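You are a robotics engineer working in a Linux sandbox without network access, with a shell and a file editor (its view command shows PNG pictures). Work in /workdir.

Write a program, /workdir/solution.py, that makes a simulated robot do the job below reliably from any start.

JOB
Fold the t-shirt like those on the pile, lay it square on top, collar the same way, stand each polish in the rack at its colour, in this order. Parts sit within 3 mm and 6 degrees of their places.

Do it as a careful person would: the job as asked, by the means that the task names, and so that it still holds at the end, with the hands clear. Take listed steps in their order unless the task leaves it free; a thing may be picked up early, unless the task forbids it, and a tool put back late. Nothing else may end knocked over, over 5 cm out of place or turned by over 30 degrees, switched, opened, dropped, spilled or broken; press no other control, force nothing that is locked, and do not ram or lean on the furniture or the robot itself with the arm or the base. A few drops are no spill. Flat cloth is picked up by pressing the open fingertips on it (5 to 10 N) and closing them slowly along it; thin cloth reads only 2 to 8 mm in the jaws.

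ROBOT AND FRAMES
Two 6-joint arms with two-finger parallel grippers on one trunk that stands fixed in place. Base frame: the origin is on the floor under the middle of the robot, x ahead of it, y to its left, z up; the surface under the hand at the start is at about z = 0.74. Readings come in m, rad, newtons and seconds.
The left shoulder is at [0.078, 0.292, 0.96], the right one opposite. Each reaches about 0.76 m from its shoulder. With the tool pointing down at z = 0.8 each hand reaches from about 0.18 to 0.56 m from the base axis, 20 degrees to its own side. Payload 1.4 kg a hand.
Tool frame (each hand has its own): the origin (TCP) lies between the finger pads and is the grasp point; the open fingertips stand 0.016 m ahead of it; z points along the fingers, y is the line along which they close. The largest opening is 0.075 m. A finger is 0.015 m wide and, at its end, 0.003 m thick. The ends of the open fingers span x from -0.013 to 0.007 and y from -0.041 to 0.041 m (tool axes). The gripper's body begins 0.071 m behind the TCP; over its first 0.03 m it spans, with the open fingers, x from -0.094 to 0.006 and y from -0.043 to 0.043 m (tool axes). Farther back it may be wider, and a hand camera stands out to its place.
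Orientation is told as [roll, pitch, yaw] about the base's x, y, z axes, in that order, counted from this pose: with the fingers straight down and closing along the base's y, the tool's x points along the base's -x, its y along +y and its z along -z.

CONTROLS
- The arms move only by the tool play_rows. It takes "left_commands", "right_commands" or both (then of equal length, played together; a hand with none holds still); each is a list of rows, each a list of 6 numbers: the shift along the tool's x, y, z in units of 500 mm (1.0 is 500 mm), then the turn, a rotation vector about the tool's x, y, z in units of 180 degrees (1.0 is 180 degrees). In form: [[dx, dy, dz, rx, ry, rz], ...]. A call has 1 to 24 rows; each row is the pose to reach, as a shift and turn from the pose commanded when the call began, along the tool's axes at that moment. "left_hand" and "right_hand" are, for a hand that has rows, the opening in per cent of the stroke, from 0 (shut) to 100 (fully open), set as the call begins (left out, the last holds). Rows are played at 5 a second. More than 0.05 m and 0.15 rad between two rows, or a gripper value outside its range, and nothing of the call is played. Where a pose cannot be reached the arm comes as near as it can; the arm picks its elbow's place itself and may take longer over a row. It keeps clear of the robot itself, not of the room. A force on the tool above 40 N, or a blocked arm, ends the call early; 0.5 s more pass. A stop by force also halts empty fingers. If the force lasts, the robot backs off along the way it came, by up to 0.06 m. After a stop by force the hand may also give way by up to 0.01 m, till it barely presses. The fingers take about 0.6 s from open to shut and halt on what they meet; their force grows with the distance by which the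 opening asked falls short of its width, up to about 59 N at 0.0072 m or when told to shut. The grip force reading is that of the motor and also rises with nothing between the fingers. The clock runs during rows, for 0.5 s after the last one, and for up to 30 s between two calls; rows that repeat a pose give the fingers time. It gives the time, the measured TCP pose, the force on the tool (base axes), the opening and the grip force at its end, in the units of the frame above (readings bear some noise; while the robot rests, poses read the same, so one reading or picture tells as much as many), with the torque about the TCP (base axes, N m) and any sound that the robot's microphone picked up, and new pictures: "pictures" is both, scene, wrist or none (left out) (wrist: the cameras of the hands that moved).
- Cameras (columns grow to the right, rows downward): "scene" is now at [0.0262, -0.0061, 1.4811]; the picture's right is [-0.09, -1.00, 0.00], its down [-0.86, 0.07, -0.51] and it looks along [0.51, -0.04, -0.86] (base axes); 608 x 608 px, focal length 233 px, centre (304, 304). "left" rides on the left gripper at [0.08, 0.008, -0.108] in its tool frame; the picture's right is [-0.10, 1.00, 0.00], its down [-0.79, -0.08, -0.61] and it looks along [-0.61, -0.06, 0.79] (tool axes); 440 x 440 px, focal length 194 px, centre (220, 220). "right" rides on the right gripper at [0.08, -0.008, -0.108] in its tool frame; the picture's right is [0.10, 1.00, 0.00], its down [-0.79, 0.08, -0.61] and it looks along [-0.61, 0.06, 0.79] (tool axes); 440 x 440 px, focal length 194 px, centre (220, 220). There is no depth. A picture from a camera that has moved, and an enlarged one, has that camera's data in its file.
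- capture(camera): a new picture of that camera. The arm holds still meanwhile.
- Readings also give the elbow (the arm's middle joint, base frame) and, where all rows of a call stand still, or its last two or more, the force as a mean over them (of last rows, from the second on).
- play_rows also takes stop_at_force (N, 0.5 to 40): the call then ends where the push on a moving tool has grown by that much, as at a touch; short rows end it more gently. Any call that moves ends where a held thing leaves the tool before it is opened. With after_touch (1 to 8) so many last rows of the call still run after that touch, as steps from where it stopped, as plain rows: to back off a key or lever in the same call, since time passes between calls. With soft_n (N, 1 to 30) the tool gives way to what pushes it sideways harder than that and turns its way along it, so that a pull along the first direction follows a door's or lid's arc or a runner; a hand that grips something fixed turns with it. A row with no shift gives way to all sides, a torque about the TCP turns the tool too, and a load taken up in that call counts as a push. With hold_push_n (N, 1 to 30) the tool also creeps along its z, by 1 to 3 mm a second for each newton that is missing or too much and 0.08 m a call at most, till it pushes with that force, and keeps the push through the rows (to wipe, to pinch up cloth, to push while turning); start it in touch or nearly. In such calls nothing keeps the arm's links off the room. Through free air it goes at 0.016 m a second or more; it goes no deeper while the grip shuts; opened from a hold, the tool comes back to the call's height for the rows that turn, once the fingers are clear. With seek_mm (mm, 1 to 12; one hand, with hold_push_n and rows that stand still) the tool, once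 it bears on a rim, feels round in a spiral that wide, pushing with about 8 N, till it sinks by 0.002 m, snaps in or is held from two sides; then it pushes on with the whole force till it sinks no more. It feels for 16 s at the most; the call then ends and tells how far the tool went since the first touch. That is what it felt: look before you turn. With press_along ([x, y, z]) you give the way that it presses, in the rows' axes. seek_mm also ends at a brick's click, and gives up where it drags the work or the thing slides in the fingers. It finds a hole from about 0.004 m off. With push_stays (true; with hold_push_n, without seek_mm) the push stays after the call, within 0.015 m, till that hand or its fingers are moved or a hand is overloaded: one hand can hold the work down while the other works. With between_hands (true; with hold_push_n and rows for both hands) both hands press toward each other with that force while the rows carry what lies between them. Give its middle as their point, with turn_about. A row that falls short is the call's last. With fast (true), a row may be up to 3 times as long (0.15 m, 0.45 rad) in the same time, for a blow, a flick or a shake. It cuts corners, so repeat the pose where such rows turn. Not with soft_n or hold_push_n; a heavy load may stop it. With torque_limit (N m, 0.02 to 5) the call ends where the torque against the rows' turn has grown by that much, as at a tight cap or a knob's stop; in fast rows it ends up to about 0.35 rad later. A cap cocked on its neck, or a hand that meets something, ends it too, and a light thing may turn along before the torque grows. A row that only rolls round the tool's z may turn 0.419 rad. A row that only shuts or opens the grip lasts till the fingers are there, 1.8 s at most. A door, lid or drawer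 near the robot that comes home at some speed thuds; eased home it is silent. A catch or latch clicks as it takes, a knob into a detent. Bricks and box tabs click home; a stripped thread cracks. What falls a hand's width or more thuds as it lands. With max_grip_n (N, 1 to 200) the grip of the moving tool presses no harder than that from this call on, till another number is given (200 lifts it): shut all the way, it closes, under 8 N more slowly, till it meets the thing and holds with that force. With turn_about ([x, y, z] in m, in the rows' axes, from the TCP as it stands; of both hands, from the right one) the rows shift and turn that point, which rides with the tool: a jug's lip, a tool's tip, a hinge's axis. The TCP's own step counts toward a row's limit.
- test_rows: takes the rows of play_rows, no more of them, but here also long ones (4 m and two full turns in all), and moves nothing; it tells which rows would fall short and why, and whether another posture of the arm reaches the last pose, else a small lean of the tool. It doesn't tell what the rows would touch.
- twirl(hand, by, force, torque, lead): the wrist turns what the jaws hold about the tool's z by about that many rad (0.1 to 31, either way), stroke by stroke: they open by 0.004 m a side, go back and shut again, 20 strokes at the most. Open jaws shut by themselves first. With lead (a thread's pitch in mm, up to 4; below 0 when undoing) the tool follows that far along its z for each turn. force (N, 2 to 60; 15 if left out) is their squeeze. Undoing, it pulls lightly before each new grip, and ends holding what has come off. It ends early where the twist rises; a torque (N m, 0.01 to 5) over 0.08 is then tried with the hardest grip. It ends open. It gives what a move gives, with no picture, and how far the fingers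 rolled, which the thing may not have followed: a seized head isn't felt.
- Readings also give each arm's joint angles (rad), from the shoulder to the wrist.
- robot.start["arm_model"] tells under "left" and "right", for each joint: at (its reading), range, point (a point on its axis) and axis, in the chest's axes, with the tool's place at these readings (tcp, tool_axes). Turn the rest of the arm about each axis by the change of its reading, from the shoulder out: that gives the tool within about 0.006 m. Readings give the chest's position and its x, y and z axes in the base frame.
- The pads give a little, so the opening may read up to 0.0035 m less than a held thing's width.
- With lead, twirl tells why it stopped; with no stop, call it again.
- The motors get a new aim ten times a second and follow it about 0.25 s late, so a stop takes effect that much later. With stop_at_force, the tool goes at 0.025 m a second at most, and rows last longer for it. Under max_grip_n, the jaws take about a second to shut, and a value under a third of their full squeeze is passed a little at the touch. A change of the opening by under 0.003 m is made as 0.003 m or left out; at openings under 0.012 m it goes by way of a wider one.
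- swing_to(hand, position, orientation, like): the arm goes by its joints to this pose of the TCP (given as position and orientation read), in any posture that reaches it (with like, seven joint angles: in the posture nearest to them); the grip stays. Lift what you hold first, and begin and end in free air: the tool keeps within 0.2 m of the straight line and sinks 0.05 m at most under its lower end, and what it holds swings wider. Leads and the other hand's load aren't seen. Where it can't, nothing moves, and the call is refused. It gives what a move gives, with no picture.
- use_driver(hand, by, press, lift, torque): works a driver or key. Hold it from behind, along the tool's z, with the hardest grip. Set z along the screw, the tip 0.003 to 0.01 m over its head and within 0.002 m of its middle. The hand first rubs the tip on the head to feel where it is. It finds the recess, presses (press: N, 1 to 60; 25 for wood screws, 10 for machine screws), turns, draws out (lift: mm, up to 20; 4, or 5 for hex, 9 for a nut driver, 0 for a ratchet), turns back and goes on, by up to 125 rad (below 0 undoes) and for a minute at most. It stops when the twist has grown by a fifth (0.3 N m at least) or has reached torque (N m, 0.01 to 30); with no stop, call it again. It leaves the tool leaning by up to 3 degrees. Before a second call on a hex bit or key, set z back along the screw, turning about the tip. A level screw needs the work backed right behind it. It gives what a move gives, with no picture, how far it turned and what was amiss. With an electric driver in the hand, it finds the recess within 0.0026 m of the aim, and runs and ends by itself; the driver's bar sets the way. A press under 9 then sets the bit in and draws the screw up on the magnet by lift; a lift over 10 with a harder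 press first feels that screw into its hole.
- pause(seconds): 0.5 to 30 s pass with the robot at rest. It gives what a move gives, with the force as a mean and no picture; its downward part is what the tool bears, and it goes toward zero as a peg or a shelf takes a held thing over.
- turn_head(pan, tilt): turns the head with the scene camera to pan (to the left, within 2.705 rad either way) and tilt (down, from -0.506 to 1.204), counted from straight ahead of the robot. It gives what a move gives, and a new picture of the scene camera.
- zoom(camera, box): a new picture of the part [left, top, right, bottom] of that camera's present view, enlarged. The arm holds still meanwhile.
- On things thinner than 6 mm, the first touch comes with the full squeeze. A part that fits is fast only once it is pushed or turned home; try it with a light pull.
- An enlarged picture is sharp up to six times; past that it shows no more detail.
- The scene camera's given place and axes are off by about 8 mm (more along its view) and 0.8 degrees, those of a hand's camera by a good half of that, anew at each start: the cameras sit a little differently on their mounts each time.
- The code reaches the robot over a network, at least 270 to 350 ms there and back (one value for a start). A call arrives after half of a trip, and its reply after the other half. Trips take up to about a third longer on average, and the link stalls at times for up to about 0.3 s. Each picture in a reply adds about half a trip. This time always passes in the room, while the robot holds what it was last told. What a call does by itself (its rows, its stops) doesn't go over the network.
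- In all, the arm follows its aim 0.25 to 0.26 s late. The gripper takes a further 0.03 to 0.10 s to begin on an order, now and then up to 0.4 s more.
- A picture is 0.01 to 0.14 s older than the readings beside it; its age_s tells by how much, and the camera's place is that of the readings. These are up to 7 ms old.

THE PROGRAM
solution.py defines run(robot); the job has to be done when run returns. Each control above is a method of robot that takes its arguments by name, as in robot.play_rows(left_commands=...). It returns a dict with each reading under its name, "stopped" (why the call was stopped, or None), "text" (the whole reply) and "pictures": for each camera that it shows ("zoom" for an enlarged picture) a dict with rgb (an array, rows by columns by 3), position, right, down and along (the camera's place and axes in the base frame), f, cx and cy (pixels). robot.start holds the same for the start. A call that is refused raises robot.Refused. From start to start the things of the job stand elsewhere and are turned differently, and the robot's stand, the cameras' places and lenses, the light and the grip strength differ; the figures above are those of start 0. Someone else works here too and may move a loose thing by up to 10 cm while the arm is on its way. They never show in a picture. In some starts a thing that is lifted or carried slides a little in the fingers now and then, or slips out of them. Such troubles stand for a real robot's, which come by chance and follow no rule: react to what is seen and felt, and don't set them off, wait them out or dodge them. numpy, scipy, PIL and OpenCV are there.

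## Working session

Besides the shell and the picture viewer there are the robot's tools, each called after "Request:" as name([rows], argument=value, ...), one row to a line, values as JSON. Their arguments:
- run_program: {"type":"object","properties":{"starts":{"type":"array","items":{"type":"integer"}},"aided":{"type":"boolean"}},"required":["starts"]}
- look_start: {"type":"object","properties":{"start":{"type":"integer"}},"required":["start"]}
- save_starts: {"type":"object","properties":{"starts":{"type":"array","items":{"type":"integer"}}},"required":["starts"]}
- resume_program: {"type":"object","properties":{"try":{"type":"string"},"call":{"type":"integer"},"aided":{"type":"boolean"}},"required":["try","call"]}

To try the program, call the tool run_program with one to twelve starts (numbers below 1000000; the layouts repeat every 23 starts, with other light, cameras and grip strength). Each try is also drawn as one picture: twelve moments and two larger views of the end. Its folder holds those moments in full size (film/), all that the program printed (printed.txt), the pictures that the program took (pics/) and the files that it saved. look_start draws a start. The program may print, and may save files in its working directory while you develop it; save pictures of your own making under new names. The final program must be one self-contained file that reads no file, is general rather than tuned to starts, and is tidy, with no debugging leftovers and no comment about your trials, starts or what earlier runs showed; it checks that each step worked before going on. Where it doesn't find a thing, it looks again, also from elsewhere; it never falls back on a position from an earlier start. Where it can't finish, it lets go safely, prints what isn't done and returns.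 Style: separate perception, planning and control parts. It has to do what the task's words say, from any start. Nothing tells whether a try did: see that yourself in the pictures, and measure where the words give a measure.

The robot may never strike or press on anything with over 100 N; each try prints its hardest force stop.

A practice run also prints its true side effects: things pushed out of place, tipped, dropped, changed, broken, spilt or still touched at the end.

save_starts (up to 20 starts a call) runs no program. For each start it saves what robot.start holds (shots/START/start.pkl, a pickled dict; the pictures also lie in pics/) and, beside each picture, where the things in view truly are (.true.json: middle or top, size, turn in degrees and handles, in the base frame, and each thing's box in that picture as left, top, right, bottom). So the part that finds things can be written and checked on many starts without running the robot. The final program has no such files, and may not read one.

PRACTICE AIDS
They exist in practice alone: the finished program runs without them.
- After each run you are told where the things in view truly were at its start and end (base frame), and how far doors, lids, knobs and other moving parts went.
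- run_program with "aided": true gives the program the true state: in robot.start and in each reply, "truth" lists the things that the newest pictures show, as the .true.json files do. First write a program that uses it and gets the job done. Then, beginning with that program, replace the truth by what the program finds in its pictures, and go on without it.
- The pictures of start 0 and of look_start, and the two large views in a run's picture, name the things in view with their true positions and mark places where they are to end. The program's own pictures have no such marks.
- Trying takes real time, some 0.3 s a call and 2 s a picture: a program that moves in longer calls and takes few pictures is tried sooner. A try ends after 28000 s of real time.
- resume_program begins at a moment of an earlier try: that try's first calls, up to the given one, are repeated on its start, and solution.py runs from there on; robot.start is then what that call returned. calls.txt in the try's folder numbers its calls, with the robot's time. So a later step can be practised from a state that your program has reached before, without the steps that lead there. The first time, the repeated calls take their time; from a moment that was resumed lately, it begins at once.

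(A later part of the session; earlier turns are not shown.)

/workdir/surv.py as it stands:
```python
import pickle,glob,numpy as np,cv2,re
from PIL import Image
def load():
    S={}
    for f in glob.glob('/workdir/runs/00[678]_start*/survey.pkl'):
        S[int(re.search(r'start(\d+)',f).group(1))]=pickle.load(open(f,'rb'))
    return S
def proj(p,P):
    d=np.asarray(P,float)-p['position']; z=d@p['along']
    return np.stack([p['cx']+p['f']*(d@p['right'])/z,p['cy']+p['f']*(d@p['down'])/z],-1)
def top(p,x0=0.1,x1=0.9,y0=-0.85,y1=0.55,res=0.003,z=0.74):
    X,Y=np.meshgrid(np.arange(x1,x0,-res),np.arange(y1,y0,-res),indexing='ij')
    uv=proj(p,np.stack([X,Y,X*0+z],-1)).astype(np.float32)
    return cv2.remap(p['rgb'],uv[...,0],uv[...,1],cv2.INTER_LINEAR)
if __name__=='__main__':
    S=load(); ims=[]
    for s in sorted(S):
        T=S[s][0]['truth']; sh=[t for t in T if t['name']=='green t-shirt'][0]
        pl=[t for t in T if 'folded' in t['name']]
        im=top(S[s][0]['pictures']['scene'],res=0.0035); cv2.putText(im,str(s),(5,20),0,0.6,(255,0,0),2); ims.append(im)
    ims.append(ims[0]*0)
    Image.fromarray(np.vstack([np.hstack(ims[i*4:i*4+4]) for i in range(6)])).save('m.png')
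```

```bash
cd /workdir; cat src/b_perception.py; cat src/d_control.py; cat src/dbg.py
```

```text
# ======================================================================================
# Perception
# ======================================================================================
PLATE = np.array([[-0.0823, -0.431], [0.159, -0.431], [0.159, 0.4332], [-0.0823, 0.4332]])  # the robot's own
PLATE_TOP = 0.8647
CLOTH_TOP = TABLE + 0.003
PILE_LENGTH, PILE_WIDTH, PILE_TOP = 0.244, 0.215, TABLE + 0.042
PILE_PRINT = (-0.046, 0.004)      # where the print lies on a folded shirt
PRINT_GRID = 0.002 * np.stack(np.mgrid[-28:29, -28:29], -1)


class Picture:
    """A picture with its camera. Colours are given relative to that of the table top."""

    def __init__(self, data, table_colour=1.0):
        self.rgb = data["rgb"].astype(np.float32) / np.float32(table_colour)
        self.position = np.array(data["position"], float)
        self.axes = np.array([data["right"], data["down"], data["along"]], float)
        self.focal, self.centre = data["f"], np.array([data["cx"], data["cy"]]) - 0.5

    def corrected(self, error):
        """The same picture with its camera shifted by error[:3] and turned by error[3:]."""
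        other = copy.copy(self)
        other.position, other.axes = self.position + error[:3], turned(self.axes.T, error[3:]).T
        return other

    def pixels(self, points):
        seen = (np.asarray(points) - self.position) @ self.axes.T
        return self.centre + self.focal * seen[..., :2] / np.maximum(seen[..., 2:], 1e-4)

    def rays(self, pixels):
        return at_height((pixels - self.centre) / self.focal, 1.0) @ self.axes

    def on_level(self, pixels, z):
        rays = self.rays(pixels)
        return (self.position + rays * (z - self.position[2]) / rays[..., 2:])[..., :2]

    def colours(self, points):
        """The colours seen at points in space; not a number outside the picture."""
        pixels = self.pixels(points).astype(np.float32)
        flat = pixels.reshape(-1, pixels.shape[-2], 2)
        colours = cv2.remap(self.rgb, flat, None, cv2.INTER_LINEAR, borderValue=(np.nan,) * 3)
        return colours.reshape(*pixels.shape[:-1], 3)


def greenness(colours):
    return np.nan_to_num((colours[..., 1] - colours[..., 0]) / (colours[..., 1] + colours[..., 0] + 0.1))


def grid(frame, ahead, left, step):
    return frame.to_base(np.stack(np.mgrid[-ahead:ahead:step, -left:left:step], -1))


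def robust_fit(residuals, start, scales=(10, 3, 1)):
    for scale in scales:
        start = optimize.least_squares(residuals, start, loss="cauchy", f_scale=scale, x_scale=0.01, max_nfev=25).x
    return start


def outline_points(corners, spacing, margin):
    """Points along an anticlockwise polygon, with the outward normal at each."""
    points, normals = [], []
    for first, second in zip(corners, np.roll(corners, -1, 0)):
        side = Frame(first, bearing(second - first))
        places = side.point(np.arange(margin, length(second - first) - margin, spacing))
        points.append(places)
        normals.append(np.tile(-side.left, (len(places), 1)))
    return np.concatenate(points), np.concatenate(normals)


def find_edges(picture, points, normals, z, measure, reach, least):
    """Searches along each normal for the steepest rise of measure; gives pixels and which were found."""
    offsets = np.arange(-reach, reach, 0.0005)
    lines = at_height(points[:, None] + offsets[:, None] * normals[:, None], z)
    slopes = np.nan_to_num(ndimage.gaussian_filter1d(measure(picture.colours(lines)), 3, axis=1, order=1))
    best, rows = slopes.argmax(1), np.arange(len(points))
    found = (best > 6) & (best < len(offsets) - 7) & (slopes[rows, best] > least)
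    return picture.pixels(lines[rows, best])[found], found


def head_camera_error(picture):
    """How far the head camera is from where it is said to be, judged by the robot's own plate."""
    points, normals = outline_points(PLATE, 0.006, 0.012)
    pixels, found = find_edges(picture, points, normals, PLATE_TOP, lambda c: c.mean(-1), 0.04, 0.007)
    if found.sum() < 60:
        return np.zeros(6)

    def residuals(error):
        off = picture.corrected(error).on_level(pixels, PLATE_TOP) - points[found]
        return np.r_[(off * normals[found]).sum(1) / 0.001, error[:3] / 0.008, error[3:] / 0.012]

    return robust_fit(residuals, np.zeros(6))


class Garment:
    """A patch of green cloth seen from above: its points, and the middle and area of its print."""

    def __init__(self, points, emblem, emblem_area, area):
        self.points, self.emblem, self.emblem_area, self.area = points, emblem, emblem_area, area

    def ends(self, frame, offsets):
        """How far ahead the cloth ends, on lines that run at these offsets to the left."""
        local = frame.to_local(self.points)
        strips = [local[abs(local[:, 1] - offset) < 0.003, 0] for offset in offsets]
        return np.array([strip.max() if len(strip) else np.nan for strip in strips])

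    def edge(self, frame, offsets):
        """The straight edge ahead of a frame: how far off it is, and by how much it is turned."""
        ends = self.ends(frame, offsets)
        offsets, ends = offsets[np.isfinite(ends)], ends[np.isfinite(ends)]
        if len(ends) < 4:
            raise Trouble("an edge of the shirt is hidden")
        slope, distance = stats.siegelslopes(ends, offsets)
        return distance, -np.degrees(np.arctan(slope))


def find_garments(picture, middle, reach, z, step=0.0015):
    places = grid(Frame(middle, 0), *reach, step)
    colours = picture.colours(at_height(places, z))
    green = ndimage.binary_opening(greenness(colours) > 0.22, iterations=2)
    patches, count = ndimage.label(ndimage.binary_fill_holes(green))
    garments = []
    for index in np.flatnonzero(np.bincount(patches.ravel())[1:] * step ** 2 > 0.015) + 1:
        patch = patches == index
        marks, count = ndimage.label(ndimage.binary_opening(patch & (colours[..., 0] > 0.6), iterations=2))
        emblem = marks == (np.bincount(marks.ravel())[1:].argmax() + 1 if count else -1)
        centre = places[emblem].mean(0) if count else places[patch].mean(0)
        garments.append(Garment(places[patch], centre, emblem.sum() * step ** 2, patch.sum() * step ** 2))
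    return garments


class Shirt:
    """The measures of the shirt as it lies flat. Its frame is at the middle of the hem."""

    def __init__(self, picture, garment):
        frame = Frame(garment.emblem, bearing(garment.emblem - garment.points.mean(0)))
        for _ in range(2):
            hem, hem_turn = garment.edge(frame.moved(turn=180), np.arange(-0.12, 0.121, 0.01))
            body = np.arange(0.03, 0.22, 0.01) - hem
            left, left_turn = garment.edge(frame.moved(body.mean(), turn=90), body.mean() - body)
            right, right_turn = garment.edge(frame.moved(body.mean(), turn=-90), body - body.mean())
            frame = frame.moved(body.mean(), (left - right) / 2, (hem_turn + left_turn + right_turn) / 3)
        self.frame = frame.moved(-garment.edge(frame.moved(turn=180), np.arange(-0.12, 0.121, 0.01))[0])
        self.outline = garment.points[::7]
        local = self.frame.to_local(garment.points)
        self.width, self.span, self.length = left + right, np.ptp(local[:, 1]), local[:, 0].max()
        self.shoulder = garment.ends(self.frame, np.array([-0.5, 0.5]) * PILE_WIDTH).mean()
        self.emblem = self.frame.to_local(garment.emblem)
        self.pattern = print_pattern(picture, Frame(garment.emblem, self.frame.angle), CLOTH_TOP)


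def print_pattern(picture, frame, z):
    """The red channel round a print, smoothed and scaled so that a product of two is their likeness."""
    red = np.nan_to_num(picture.colours(at_height(frame.to_base(PRINT_GRID), z))[..., 0])
    red = cv2.GaussianBlur(red, (0, 0), 1.2)[length(PRINT_GRID) < 0.052]
    red = red - red.mean()
    return red / (length(red) + 1e-9)


def find_print(picture, pattern, place, z, angles):
    """The frame of the print that lies near a place, and how like the pattern it is (up to 1)."""
    def unlikeness(x):
        return -print_pattern(picture, Frame(place + x[:2] / 1000, x[2]), z) @ pattern

    start = min((np.array([0, 0, angle]) for angle in angles), key=unlikeness)
    fit = optimize.minimize(unlikeness, start, method="Nelder-Mead",
                            options=dict(initial_simplex=start + 4 * np.eye(4, 3), xatol=0.1, fatol=1e-4))
    return Frame(place + fit.x[:2] / 1000, fit.x[2]), -fit.fun


class Target:
    """The flat shirt as a calibration target: the distance from each place to an edge of its green."""
    STEP = 0.001

    def __init__(self, picture, shirt):
        places = grid(Frame(shirt.frame.point(shirt.length / 2), 0), 0.36, 0.36, self.STEP)
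        green = greenness(picture.colours(at_height(places, CLOTH_TOP))) > 0.22
        patches, _ = ndimage.label(green)
        green = patches == np.bincount(patches[green]).argmax()
        inside, outside = ndimage.distance_transform_edt(green), ndimage.distance_transform_edt(~green)
        self.corner = places[0, 0]
        self.distances = ndimage.gaussian_filter(np.where(green, 0.5 - inside, outside - 0.5), 1) * self.STEP

    def distance(self, xy):
        return ndimage.map_coordinates(self.distances, ((xy - self.corner) / self.STEP).T, order=1, mode="nearest")


def green_edge(picture):
    """Pixels where green cloth borders on something light, to a fraction of a pixel."""
    green = cv2.GaussianBlur(greenness(picture.rgb), (0, 0), 0.8) - 0.22
    dark = cv2.dilate((picture.rgb[..., 1] < 0.33).astype(np.uint8), np.ones((7, 7), np.uint8))
    light = cv2.dilate((picture.rgb[..., 0] > 0.6).astype(np.uint8), np.ones((7, 7), np.uint8))
    pixels = []
    for down, right in ((1, 0), (0, 1)):
        here, there = green[:-1, :-1], green[down:green.shape[0] - 1 + down, right:green.shape[1] - 1 + right]
        rows, columns = np.nonzero((here * there < 0) & (light > dark)[:-1, :-1])
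        share = here[rows, columns] / (here[rows, columns] - there[rows, columns])
        pixels.append(np.c_[columns + right * share, rows + down * share])
    return np.concatenate(pixels)


def calibrated(hand, views, target):
    """The arm's errors, from pairs of its reading and its camera's picture of the target."""
    edges = []
    for _, picture in views:
        pixels = green_edge(picture)
        pixels = pixels[picture.rays(pixels)[:, 2] < -0.3]
        edges.append(pixels[::max(1, len(pixels) // 250)])
    usual = Arm.USUAL_DROOP * np.eye(16)[9]

    def misses(error):
        arm, found = Arm(hand, error), []
        for (reading, picture), pixels in zip(views, edges):
            picture = picture.corrected(arm.camera_error(reading, picture.position))
            places = picture.on_level(pixels, CLOTH_TOP)
            found.append(target.distance(places) / (0.001 + 0.008 * length(places - picture.position[:2])))
        return np.concatenate(found)

    def residuals(error, scale):
        off = misses(error)
        return np.r_[0.25 * off / np.sqrt(1 + (off / scale) ** 2), (error - usual) / Arm.ERROR_SPREAD]

    error = usual
    for scale in (20, 8, 3, 1.2):
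        error = optimize.least_squares(residuals, error, args=(scale,), x_scale=Arm.ERROR_SPREAD, max_nfev=8).x
    return Arm(hand, error), np.mean(abs(misses(error)) < 1.5)


# ======================================================================================
# Control
# ======================================================================================
FULL_OPENING = 0.075
LONGEST_ROW, WIDEST_ROW, ROWS_A_CALL = 0.046, 0.14, 24


class Arms:
    """Moves the hands through poses and keeps track of what they were last told."""

    def __init__(self, robot):
        self.robot, self.reply = robot, robot.start
        self.aim = {hand: self.pose(hand) for hand in HANDS}

    def pose(self, hand):
        axes = Rotation.from_euler("xyz", self.reply[hand + "_orientation"]).as_matrix() @ TOOL_DOWN
        return np.array(self.reply[hand + "_position"]) + TIP * axes[:, 2], axes

    def gap(self, hand):
        return self.reply[hand + "_finger_gap"]

    def squeeze(self, hand):
        return self.reply[hand + "_finger_force"]

    def rows(self, hand, poses):
        start, frame = self.aim[hand]
        start = start - TIP * frame[:, 2]
        return [np.r_[frame.T @ (place - TIP * axes[:, 2] - start) / 0.5,
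                      Rotation.from_matrix(frame.T @ axes).as_rotvec() / np.pi].tolist() for place, axes in poses]

    def play(self, poses, opening=None, **options):
        """One call, with one row for each pose. Tells whether it ran to its end."""
        for hand in poses:
            options[hand + "_commands"] = self.rows(hand, poses[hand])
            if opening is not None:
                options[hand + "_hand"] = float(np.clip(100 * opening / FULL_OPENING, 0, 100))
        self.reply = self.robot.play_rows(**options)
        done = not self.reply["stopped"] and "out of reach" not in self.reply["text"]
        for hand in poses:
            self.aim[hand] = poses[hand][-1] if done else self.pose(hand)
        return done

    def between(self, way, step):
        """Fills in a way of poses for one hand or two, so that no row is too long."""
        rows = {hand: [] for hand in way}
        last = {hand: self.aim[hand] for hand in way}
        for goals in zip(*way.values()):
            legs = {hand: (goal[0] - last[hand][0], turn_between(last[hand][1], goal[1]))
                    for hand, goal in zip(way, goals)}
            count = int(np.ceil(max(1e-6, *(max(length(shift) / step, length(turn) / WIDEST_ROW,
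                                                (length(shift) + TIP * length(turn)) / 0.0495)
                                            for shift, turn in legs.values()))))
            for hand, (shift, turn) in legs.items():
                place, axes = last[hand]
                rows[hand] += [(place + shift * i / count, turned(axes, turn * i / count))
                               for i in range(1, count + 1)]
                last[hand] = rows[hand][-1]
        return rows

    def follow(self, way, step=LONGEST_ROW, opening=None, **options):
        """Goes straight from pose to pose. Tells whether it got to the last one."""
        rows = self.between(way, step)
        for first in range(0, len(next(iter(rows.values()))), ROWS_A_CALL):
            part = {hand: rows[hand][first:first + ROWS_A_CALL] for hand in rows}
            if not self.play(part, opening if first == 0 else None, **options):
                return False
        return True

    def swing(self, goals):
        """The way to goals on which the arms turn about their upright axes."""
        ends = {hand: (posture(hand, *self.aim[hand]), posture(hand, *goals[hand])) for hand in goals}
        for count in range(1, 90):
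            way = {hand: [pose_of(hand, start + (end - start) * i / count) for i in range(count + 1)]
                   for hand, (start, end) in ends.items()}
            if all(length(a[0] - b[0]) < LONGEST_ROW and length(turn_between(a[1], b[1])) < WIDEST_ROW
                   for poses in way.values() for a, b in zip(poses, poses[1:])):
                break
        return {hand: poses[1:] for hand, poses in way.items()}

    def travel(self, goals, opening=None, then=None):
        """Swings to goals through free air and goes straight on through the poses in then."""
        way = self.swing(goals)
        return self.follow({hand: way[hand] + (then[hand] if then else []) for hand in way}, opening=opening)

    def stay(self, hands, rows=1, opening=None, **options):
        return self.play({hand: [self.aim[hand]] * rows for hand in hands}, opening, **options)


# ---------------------------------------------------------------- debugging wrapper (never in the final file)
import pickle, sys, traceback, time
np.set_printoptions(precision=4, suppress=True, linewidth=200)
def log(*a):
    with open('log.txt', 'a') as f: print(*a, file=f)
Frame.__repr__ = lambda s: f'F({s.origin[0]:.4f},{s.origin[1]:.4f},{s.angle:.1f})'
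RECORD = []
_play = Arms.play
def play(s, poses, opening=None, **o):
    done = _play(s, poses, opening, **o); r = s.reply
    f = sys._getframe(1)
    while f.f_code.co_name in ('follow', 'travel', 'stay', 'move', 'reach'): f = f.f_back
    tag = f'{f.f_code.co_name}:{f.f_lineno}'
    for h in poses:
        p, R = s.pose(h); cp, cR = poses[h][-1]
        log(f"{r['clock']:6.1f} {tag} {h[0]}{len(poses[h])} p", np.round(p, 3), 'err', np.round(1000 * (p - cp)).astype(int), 'rot', np.round(np.degrees(turn_between(cR, R))).astype(int),
            'F', np.round(r[h + '_ft_force']).astype(int), 'gap', round(1000 * r[h + '_finger_gap'], 1), round(r[h + '_finger_force']), r['stopped'] or '')
    std = ('clock', 'left_', 'right_', 'chest', 'head pan', 'left joints allow', 'right joints allow', 'truth', 'pictures')
    extra = [l for l in r['text'].split('\n') if not l.startswith(std)]
    if extra: log('    TEXT', extra)
    RECORD.append((tag, {h: poses[h][-1] for h in poses}, {k: v for k, v in r.items() if k not in ('pictures', 'text', 'truth')}))
    pickle.dump(RECORD, open('record.pkl', 'wb'))
    return done
Arms.play = play
def variant(robot, starts):
    for i, s in enumerate(starts):
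        if abs(robot.start['left_position'][0] - KEYS[s][0]) + abs(robot.start['left_position'][1] - KEYS[s][1]) < 0.002: return i
    return 0
def test(arms, way):
    r = arms.robot.test_rows(**{h + '_commands': arms.rows(h, way[h]) for h in way})
    return [l for l in r['text'].split('\n') if not l.startswith(('clock', 'left_', 'right_', 'chest', 'head pan', 'truth', 'pictures'))]
```

```bash
cd /workdir; cat x1.py; echo ------; cat x2.py; echo ------; cat f7.py; echo -----; cat sv2.py; cat keys.py
```

```text
def half_way(flat,goal,rel=28):
    """flat: frame at pinch line's middle; goal: centre of the half-folded shirt"""
    def two(f,z,t=0,lo=0):
        return {h:nearest_pose(h,at_height(f.point(0,s*0.149),TABLE+z),f.angle-90,t*f.ahead*(h=='right')+(lo*unit(arm_bearing(h,f.point(0,s*0.149))) if h=='left' else 0),0.495) for h,s in (('left',1),('right',-1))}
    top=flat.moved(0.06); first=goal.moved(0.122)
    L=[two(flat.towards(top,t),0.06+0.24*t) for t in (0.3,0.6,1)]
    L+=[two(Frame(top.towards(first,t*t).origin,top.towards(first,t).angle),0.30) for t in (0.25,0.5,0.75,1)]
    L+=[two(goal.moved(0.122-0.244*t),0.012+0.255*(1-t),rel*t,LO*t) for t in np.linspace(0,1,9)]
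    return {h:[w[h] for w in L] for h in HANDS}
def side_way(half,pile,tl,tr,lag=0,W=0.215,T=0.39):
    def two(f,z,t=0,k=0):
        return {'left':nearest_pose('left',at_height(f.point(0.08),z),f.angle+180,-tl*f.ahead-t*f.left,0.503),
                'right':nearest_pose('right',at_height(f.point(-0.1),z),f.angle-k*lag,tr*f.ahead-t*f.left,0.495)}
    a=half.moved(0,0.1075); b=pile.moved(0,T-1.5*W); z0=0.782
    L=[two(a,0.80),two(a,0.745)]+[two(a.towards(b,t*t),0.745+(z0+T-0.745)*t,0,t) for t in (0.25,0.5,0.75,1)]
    L+=[two(pile.moved(0,-W/2+(T-W)*(1-t)),z0+T-(T-W)*t,0,1) for t in (0.33,0.66,1)]
    L+=[two(pile.moved(0,-W/2+W*t),z0+0.012+(W-0.012)*(1-t),20*t,1) for t in np.linspace(0.125,1,8)]
    return {h:[w[h] for w in L] for h in HANDS}
def run(robot):
    global LO
    V=variant(robot,[0,23,46,69]); arms=Arms(robot)
    CLEAR={'left':nearest_pose('left',[0.36,0.50,0.93],34,10*unit(34)),'right':nearest_pose('right',[0.16,-0.64,0.93],-74,5*unit(-74))}
    if V==0:
        arms.travel(CLEAR)
        for xy,head,tilt in (((0.32,0.32),0,0),((0.42,0.42),-70,30),((0.36,0.3),80,25),((0.62,0.47),17,35)):
            h='left'; p=nearest_pose(h,at_height(xy,TABLE),head,tilt*unit(head))
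            arms.travel({h:(p[0]+0.1*UP,p[1])},0.07,{h:[(p[0]+0.01*UP,p[1])]})
            for F in (3,6,9): arms.follow({h:[pressing(h,p,-F*UP)]}); arms.stay([h],3)
            arms.follow({h:[p,(p[0]+0.1*UP,p[1])]})
    elif V==1:
        flat=Frame((0.51,-0.14),0); LO=0
        w=half_way(flat,Frame((0.5,-0.07),70)); arms.travel({h:w[h][0] for h in HANDS})
        for a in (60,70,80,90):
            for cx in (0.47,0.52):
                for LO in (0,15,30,42):
                    try: t=test(arms,half_way(flat,Frame((cx,-0.07),a)))
                    except Trouble as e: t=str(e)
                    log('HALF',a,cx,LO,t)
    else:
        half=Frame((0.5,-0.07),70)
        w=side_way(half,Frame((0.40,-0.34),75),30,30,20); arms.travel({h:(w[h][0][0]+0.05*UP,w[h][0][1]) for h in HANDS})
        if V==2: G=[(0.41,-0.345,78,tl,tr) for tl in (10,20,30,40) for tr in (0,10,20,30)]
        else: G=[(x,y,ps,30,20) for ps in (65,78,90) for x in (0.38,0.405,0.43) for y in (-0.33,-0.36,-0.39)]
        for x,y,ps,tl,tr in G:
            try: t=test(arms,side_way(half,Frame((x,y),ps),tl,tr,15))
            except Trouble as e: t=str(e)
            log('SIDE',x,y,ps,tl,tr,t)
------
def run(robot):
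    arms=Arms(robot); out=[]
    CLEAR={'left':nearest_pose('left',[0.36,0.50,0.93],34,10*unit(34)),'right':nearest_pose('right',[0.16,-0.64,0.93],-74,5*unit(-74))}
    arms.travel(CLEAR); r=robot.turn_head(pan=-0.15,tilt=1.05); out.append(('scene',r))
    P={'left':[((0.36,0.05,0.90),-45,0,0),((0.36,0.05,0.90),-45,30,-45),((0.45,-0.1,0.86),-45,45,-45),((0.30,0.12,1.05),-40,12,-40),((0.42,0.04,0.82),-100,25,-100),((0.33,-0.1,0.84),0,15,-55),((0.58,0.05,0.86),-100,22,-30),((0.28,0.15,0.88),-35,10,-35),((0.5,-0.12,0.84),-45,42,-45),((0.36,0.05,0.90),-45,0,0)],
       'right':[((0.36,-0.2,0.90),20,0,0),((0.40,-0.2,0.90),20,30,20),((0.50,-0.2,0.85),15,40,15),((0.30,-0.25,1.05),20,12,20),((0.38,-0.2,0.82),75,20,75),((0.45,0.0,0.86),-50,5,35),((0.6,-0.28,0.86),90,15,0),((0.28,-0.33,0.88),40,5,0),((0.55,-0.1,0.84),22,30,22),((0.36,-0.2,0.90),20,0,0)]}
    for h in HANDS:
        for p,head,t,az in P[h]:
            g=nearest_pose(h,p,head,t*unit(az)); w=arms.swing({h:g}); arms.follow(w); arms.stay([h],1,pictures='wrist'); out.append((h,arms.reply))
        arms.travel({h:CLEAR[h]})
    pickle.dump(out,open('wrist.pkl','wb'))
------
CLEAR={'left':auto('left',[0.36,0.50,0.93],lo=10),'right':auto('right',[0.16,-0.64,0.93],lo=5)}
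SIDES=[(0,0.122,0.1075),(90,0.1075,0.122),(180,0.122,0.1075),(-90,0.1075,0.122)]
def wrap(a): return (a+180)%360-180
def lean_ok(h,p,R,dmax=0.5):
    best=None
    for e in np.arange(0,100,1.):
        Q=Rot.from_rotvec(np.r_[unit(plane(h,p)-90),0]*np.radians(e)).as_matrix()@R
        if okpose(h,p,Q,dmax): return p,Q
        D=joints(h,p,Q)[0]
        if best is None or D<best[0]: best=(D,Q)
    print('UNREACH',h,p,best[0]); return p,best[1]
def go(b,L,tag,**kw): return b.move({h:[w[h] for w in L] for h in L[0]},tag,**kw)
# ---- pile pushing
def along(C,ps,arc,t):
    k,th,l=arc; a=ps+SIDES[k][0]
    f=t if abs(th)<1e-3 else np.sin(np.radians(th*t/2))/np.sin(np.radians(th/2))
    return C+l*f*unit(a+th*t/2),ps+th*t
def stance(A,a,o):
    t,flip,s=o
    R=Rot.from_rotvec(np.r_[unit(a),0]*np.radians(s)).as_matrix()@att(a,t,a+flip)
    back=0.007+0.025*np.tan(np.radians(max(0,-t))) if flip else 0.013
    return np.r_[A-back*unit(a),0.752+0.002*(not flip)+0.003*(s!=0)],R
OPTS=[(t,180,s) for t in (5,0,-6,-12,-18,-25,-32) for s in (0,-7,7)]+[(t,0,s) for t in (28,22,15) for s in (0,-7,7)]
def ocost(o,loaded): return (max(0,-o[0])*0.003+0.005*(o[0]<1) if o[1] else (28-o[0])*0.004)*(2 if loaded else 1)+abs(o[2])*0.003
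CACHE={}
def feasible(A,a):
    key=(round(A[0]/0.015),round(A[1]/0.015),round(wrap(a)/6))
    if key not in CACHE:
        ok=set()
        for o in OPTS:
            if abs(wrap(a+o[1]-plane('right',A)))>135: continue
            p,R=stance(np.array(key[:2])*0.015,key[2]*6,o)
            if okpose('right',p,R,0.5) and joints('right',p,R)[0]>0.215: ok.add(o)
        CACHE[key]=ok
    return CACHE[key]
def contacts(C,ps,arc,n):
    k,th,l=arc; f,d,half=SIDES[k]; e=np.clip(-0.0067*2*np.sin(np.radians(th/2))/max(l,1e-3),-(half-0.058),half-0.058); pts=[]
    for t in np.r_[0,np.linspace(0,1,n+1)]:
        c,q=along(C,ps,arc,t); a=q+f
        pts.append((c-(d+(0.03 if not pts else 0))*unit(a)+e*unit(a+90),a))
    return pts
def twoarcs(C,ps,G,pg,step):
    dth=wrap(pg-ps); d=G-C; t1=np.arange(-90,90.1,step); t2=dth-t1; out=[]
    for k1 in range(4):
        for k2 in range(4):
            a1,a2=np.radians(ps+SIDES[k1][0]+t1/2),np.radians(ps+t1+SIDES[k2][0]+t2/2); det=np.sin(a2-a1)+1e-9
            l1=(d[0]*np.sin(a2)-d[1]*np.cos(a2))/det; l2=(d[1]*np.cos(a1)-d[0]*np.sin(a1))/det
            ok=(abs(t2)<90)&(abs(det)>0.1)&(l1*11>=2*abs(np.sin(np.radians(t1/2))))&(l2*11>=2*abs(np.sin(np.radians(t2/2))))&(l1+l2<0.45)
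            out+=[[(k1,t1[i],l1[i]),(k2,t2[i],l2[i])] for i in np.flatnonzero(ok)]
    return out
def onearc(C,ps,G,pg,tol,tola):
    out=[]
    for k in range(4):
        for th in wrap(pg-ps)+np.linspace(-0.6,0.6,7)*tola:
            v=unit(ps+SIDES[k][0]+th/2); l=max((G-C)@v,2*abs(np.sin(np.radians(th/2)))/11,0.002)
            if np.linalg.norm(C+l*v-G)<0.7*tol: out.append([(k,th,l)])
    return out
def pushplan(C,ps,G,pg,tol,tola,loaded):
    cands=onearc(C,ps,G,pg,tol,tola)+twoarcs(C,ps,G,pg,1.5); best=None
    cands+=[[a]+r for a in [(k,th,l) for k in range(4) for th,l in ((0,0.04),(0,0.08),(-20,0.04),(20,0.04),(-20,0.08),(20,0.08),(-35,0.06),(35,0.06))] for r in twoarcs(*along(C,ps,a,1),G,pg,5)]
    base=lambda p:sum(l+0.06+0.0006*abs(th) for k,th,l in p)
    for p in sorted(cands,key=base):
        if best and base(p)>best[0]: break
        c,q,tot,first=C,ps,base(p),None
        for arc in p:
            c2,q2=along(c,q,arc,1)
            if c2[0]<0.34 or c2[1]<-0.64: break
            tot+=4*max(0,c2[1]-max(G[1],C[1]))
            if best and tot>best[0]: break
            ok=set.intersection(*[feasible(*x) for x in contacts(c,q,arc,2)])
            if not ok: break
            o=min(ok,key=lambda o:ocost(o,loaded)); tot+=ocost(o,loaded); first=first or o; c,q=c2,q2
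        else:
            if best is None or tot<best[0]: best=(tot,p,first)
    if best:
        arc=best[1][0]
        return best[0],best[1],[stance(*x,best[2]) for x in contacts(C,ps,arc,int(max(arc[2]/0.02,abs(arc[1])/6,1))+1)],best[2]
def pile(b):
    b.look((0.42,-0.45,0.76),0.4)
    T=sorted([t for t in b.seen if 'folded' in t['name']],key=lambda t:t['centre'][2])
    print('PILE',[(t['centre'],t['yaw']+90) for t in T])
    return np.array(T[-1]['centre'][:2]),T[-1]['yaw']+90
def shove(b,G,pg,tol,tola,loaded,most=4):
    h='right'; G=np.array(G)
    for i in range(most+1):
        C,ps=pile(b)
        if type(b.r).__name__=='Fake': C,ps=b.fp=getattr(b,'fp',(C,ps))
        if (np.linalg.norm(C-G)<tol and abs(wrap(ps-pg))<tola) or i==most: break
        r=pushplan(C,ps,G,pg,tol,tola,loaded)
        if r is None: print('NOPLAN'); break
        print('PLAN',[(k,round(float(t)),round(float(l),3)) for k,t,l in r[1]],'->',along(C,ps,r[1][0],1),'tool',r[3]); W=r[2]; b.fp=along(C,ps,r[1][0],1)
        travel(b,{h:lean_ok(h,W[0][0]+[0,0,0.1],W[0][1],0.505)},'above',grip={h:75},then={h:[(W[0][0]+[0,0,0.02],W[0][1]),W[0]]})
        b.move({h:W[1:]+[W[-1]]},'push',step=0.02,turn=0.11)
        p,R=b.cmd[h]; v=-np.r_[unit(b.fp[1]+SIDES[r[1][0][0]][0]),0]
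        b.move({h:[(p+0.03*v+[0,0,0.003],R),lean_ok(h,p+0.035*v+[0,0,0.11],R)]},'off',step=0.04)
    return C,ps
# ---- folding
def halffold(b,x0,c,Cs,a,ins,sm,T,w=50,tl=28):
    A={'left':np.array([x0+sm,c+0.182-ins[0]]),'right':np.array([x0+sm,c-0.182+ins[1]])}; yw={'left':-90,'right':90}
    Rs={'left':auto('left',np.r_[A['left'],0.77],-90,az=-90)[1],'right':auto('right',np.r_[A['right'],0.77],90,az=90,lo=8)[1]}
    travel(b,{h:(np.r_[A[h],0.81],Rs[h]) for h in H},'above',grip={h:w for h in H},then={h:[(np.r_[A[h],0.765],Rs[h]),(np.r_[A[h],0.74],Rs[h])] for h in H})
    d={h:squeeze(b,h) for h in H}
    b.move({h:[(b.cmd[h][0]-0.07*d[h],None)] for h in H},'up'); rsz(b,H)
    off={h:A[h][1]-c+(0.002 if h=='left' else -0.002) for h in H}
    def two(M,z,ps,t=0):
        return {h:lean_ok(h,np.r_[M+off[h]*unit(ps+90),TZ+z],att(ps,t,ps+yw[h]),0.49) for h in H}
    u=unit(a); F=Cs-0.122*u; M0=np.array([x0+sm,c]); M1=F+(sm-0.005)*u
    L=[two(M0+(M1-M0)*t,0.03+(T-0.03)*t,a*t*t) for t in np.linspace(0.1,1,10)]
    go(b,L+L[-1:],'lift',step=0.04,turn=0.14)
    L=[two(M1+(F-M1)*t,0.012+(T-0.012)*(1-t),a,tl) for t in np.linspace(0.1,1,10)]
    go(b,L,'lay',step=0.04,turn=0.14)
    b.move({h:[b.cmd[h]]*2+[(b.cmd[h][0]-0.04*b.cmd[h][1][:,2],None),lean_ok(h,b.cmd[h][0]-0.06*b.cmd[h][1][:,2]+[0,0,0.08],b.cmd[h][1])] for h in H},'away',step=0.045,grip={h:26 for h in H})
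def halfpose(b,near,a,name):
    P=blob(snap(b,name,0.748),near,0.748); t=[t for t in b.seen if t['name']=='green t-shirt'][0]
    for k in range(3):
        u,n=unit(a),unit(a+90); s,o=P@u,P@n; oc=near@n; B=np.arange(-0.08,0.121,0.01)
        e=[s[np.abs(o-oc-q)<0.005].min() for q in B]; a-=np.degrees(np.arctan(np.polyfit(B,e,1)[0]))
    u,n=unit(a),unit(a+90); s,o=P@u,P@n; s0=np.median([s[np.abs(o-near@n-q)<0.005].min() for q in B])
    k=(s-s0<0.025)&(o>near@n-0.2); oL=o[k].max(); N=np.array(t['neck'][:2])
    print('HALF ang',a,'fold',s0*u+(oL-0.182)*n,'width',oL-o[k].min(),'neck along',N@u-s0,'neck side',N@n-oL+0.182,'len',s[np.abs(o-oL+0.08)<0.01].max()-s0)
    return a,s0*u+(oL-0.182)*n,N
def sidefold(b,a,F,N,P,ps,z0,W,wl,wr,dn,df,lyaw,tl,taut=0.004,T=0.39):
    u,n=unit(a),unit(a+90); A={'left':F+dn*u+0.1075*n,'right':N-(0.012+df)*u+0.1075*n}
    yw={'left':a+lyaw,'right':plane('right',A['right'])-10}
    Rs={h:auto(h,np.r_[A[h],0.77],yw[h],az=yw[h],lo=36 if h=='left' else 0,dmax=0.505)[1] for h in H}
    travel(b,{h:(np.r_[A[h]-0.05*Rs[h][:2,2],0.795],Rs[h]) for h in H},'above',grip={'left':wl,'right':wr},then={h:[(np.r_[A[h],0.77],Rs[h]),(np.r_[A[h],0.745],Rs[h])] for h in H})
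    d={h:squeeze(b,h,pics='wrist') for h in ('right','left')}
    b.move({h:[(b.cmd[h][0]-0.06*d[h]-np.r_[0.02*u,0],None)] for h in H},'up'); rsz(b,H)
    D=np.linalg.norm(A['right']-A['left'])+taut-(wl/2000 if lyaw<-45 else 0); s0=-0.122+dn
    yl=lyaw; yr=yw['right']-a
    def two(M,z,q,t=0,k=1,lo=0):
        y={'left':yl*(1-0.67*k),'right':yr}
        return {h:lean_ok(h,np.r_[M+s*unit(q),z],Rot.from_rotvec(np.r_[unit(q+180),0]*np.radians(t)).as_matrix()@att(q+y[h],lo if h=='left' else 0),0.49 if z>z0+0.1 else 0.5) for h,s in (('left',0),('right',D))}
    U,Nn=unit(ps),unit(ps+90); M0=A['left']; M1=P+s0*U+(-W/2+T-W)*Nn; q0=ang(A['right']-A['left'])
    L=[two(M0+(M1-M0)*t**1.3,0.77+(z0+T+0.01-0.77)*min(1,1.1*t),q0+(ps-q0)*t**1.3,0,t,36) for t in np.linspace(1/12,1,12)]
    go(b,L+L[-1:],'lift',step=0.045,turn=0.14); b.look((0.45,-0.35,0.9),0.55)
    L=[]
    for t in np.r_[np.linspace(-7/8,0,8),np.linspace(0.1,1,10)]:
        e=0.005*np.sin(np.pi*max(t,0))
        o,z=(-W/2-(T-W)*t,W+0.005-(T-W-0.005)*t) if t<0 else (-W/2+W*t+e,W+0.005-(W-0.012)*t+e)
        L.append(two(P+s0*U+o*Nn,z0+z,ps,tl*max(t,0),1,36))
    go(b,L,'lay',step=0.035,turn=0.14)
    b.move({h:[b.cmd[h]]*2+[(b.cmd[h][0]-0.04*b.cmd[h][1][:,2]+[0,0,0.005],None),lean_ok(h,b.cmd[h][0]-0.07*b.cmd[h][1][:,2]+[0,0,0.06],b.cmd[h][1])] for h in H},'away',step=0.045,grip={h:30 for h in H})
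def run(robot):
    S=[0,23,46,69,92,115,138,161,47,70,93,116]
    V=variant(robot,S); print('V',V); rng=np.random.default_rng(V)
    b=Bot(robot); fk=type(robot).__name__=='Fake'
    t=b.truth()[0]; c=t['centre'][1]; x0=t['own_corners'][0][0]
    b.last=robot.turn_head(pan=-0.3,tilt=1.0); b.cam=b.last['pictures']['scene']
    travel(b,CLEAR,'clear')
    P=blob(b.look(),[0.5,c],0.743); b.off=np.array([x0+0.262,c])-P.mean(0); print('off',b.off)
    sm=[0.245,0.255,0.265][V%3]; T=sm+[0.015,0.035][V//3%2]; a=-15; ins=[(0.035,0.035),(0.05,0.05)][V//6]; print('{',sm,T,ins)
    Cs=np.array([0.53,c-0.015])
    halffold(b,x0,c,Cs,a,ins,sm,T); travel(b,CLEAR,'clear')
    if fk: a,F,N=a,Cs-0.122*unit(a),Cs+0.117*unit(a)
    else: a,F,N=halfpose(b,Cs,a,'a_half')
    h='right'; u,n=unit(a),unit(a+90)
    for i,(s,o) in enumerate([(0.18,0.11),(0.18,-0.11),(0.05,0.0),(0.18,0.0),(0.05,0.115),(0.05,-0.115)]):
        force=[4,6,9,13][(V+i)%4]; w=[35,52,70][(V//4+i)%3]; mode=int(rng.integers(2)); lo=[0,32][int(rng.integers(2))]
        A=F+s*u+o*n; R=auto(h,np.r_[A,0.77],lo=lo,dmax=0.505)[1]
        travel(b,{h:(np.r_[A-0.05*R[:2,2],0.795],R)},'above',grip={h:w},max_grip_n=200,then={h:[(np.r_[A,0.765],R),(np.r_[A,0.745],R)]})
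        d=-UP-0.75*np.r_[R[:2,2],0]; d=R.T@d/np.linalg.norm(d); kw=dict(hold_push_n=force,press_along=[float(v) for v in d])
        nr=[6,14][int(rng.integers(2))]; z=b.hold([h],nr,'press',**kw); Fz=z[h+'_ft_force']
        if mode: b.hold([h],1,'slow',grip={h:0},max_grip_n=7,**kw); r=b.hold([h],1,'pinch',grip={h:0},max_grip_n=200)
        else: r=b.hold([h],1,'pinch',grip={h:0},**kw)
        print('TRIAL',V,i,force,w,mode,round(np.degrees(np.arccos(-R[2,2]))),round(1000*r[h+'_finger_gap'],1),Fz[2],nr,r[h+'_ft_force'][2])
        rsz(b,[h])
        b.cmd[h]=(b.cmd[h][0],R); b.move({h:[(b.cmd[h][0]-0.075*(R@d),R)]},'up',grip={h:60},step=0.04); rsz(b,[h])
    travel(b,{h:CLEAR[h]},'clear'); snap(b,'b_after',0.748)
-----
import surv,cv2,numpy as np,pickle
from scipy.spatial.transform import Rotation as Rot
S=surv.load(); E=pickle.load(open('/workdir/cal.pkl','rb'))[0][6:].reshape(-1,6)
def fix(p,e):
    R=Rot.from_rotvec(e[3:]).as_matrix(); q=dict(p); q['position']=np.array(p['position'])+e[:3]
    for k in('right','down','along'): q[k]=R@np.array(p[k])
    return q
def pic(s,i): return fix(next(iter(S[s][i]['pictures'].values())),E[s])
def unit(a): return np.array([np.cos(np.radians(a)),np.sin(np.radians(a))])
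def local(p,c,a,z,hs=0.16,ho=0.16,res=0.001):
    s,o=np.meshgrid(np.arange(hs,-hs,-res),np.arange(ho,-ho,-res),indexing='ij')
    P=np.array(c[:2])+s[...,None]*unit(a)+o[...,None]*unit(a+90)
    uv=(surv.proj(p,np.concatenate([P,P[...,:1]*0+z],-1))-0.5).astype(np.float32)
    return cv2.remap(p['rgb'],uv[...,0],uv[...,1],cv2.INTER_LINEAR)
def sheet(ims,cols,name='m.png',sc=1):
    ims=list(ims)
    while len(ims)%cols: ims.append(ims[0]*0)
    m=np.vstack([np.hstack(ims[i:i+cols]) for i in range(0,len(ims),cols)])
    cv2.imwrite('/workdir/'+name,cv2.resize(m,None,fx=sc,fy=sc,interpolation=cv2.INTER_AREA)[...,::-1])
def things(s,name):
    out={}
    for r in S[s]:
        for t in r['truth']:
            if name in t['name']: out[tuple(t['centre'])]=t
    return sorted(out.values(),key=lambda t:t['centre'][2])
import pickle,glob
K={int(f.split('/')[-2]):pickle.load(open(f,'rb'))['left_position'][:2] for f in glob.glob('/workdir/shots/*/start.pkl')}
print('KEYS='+repr(K))
```

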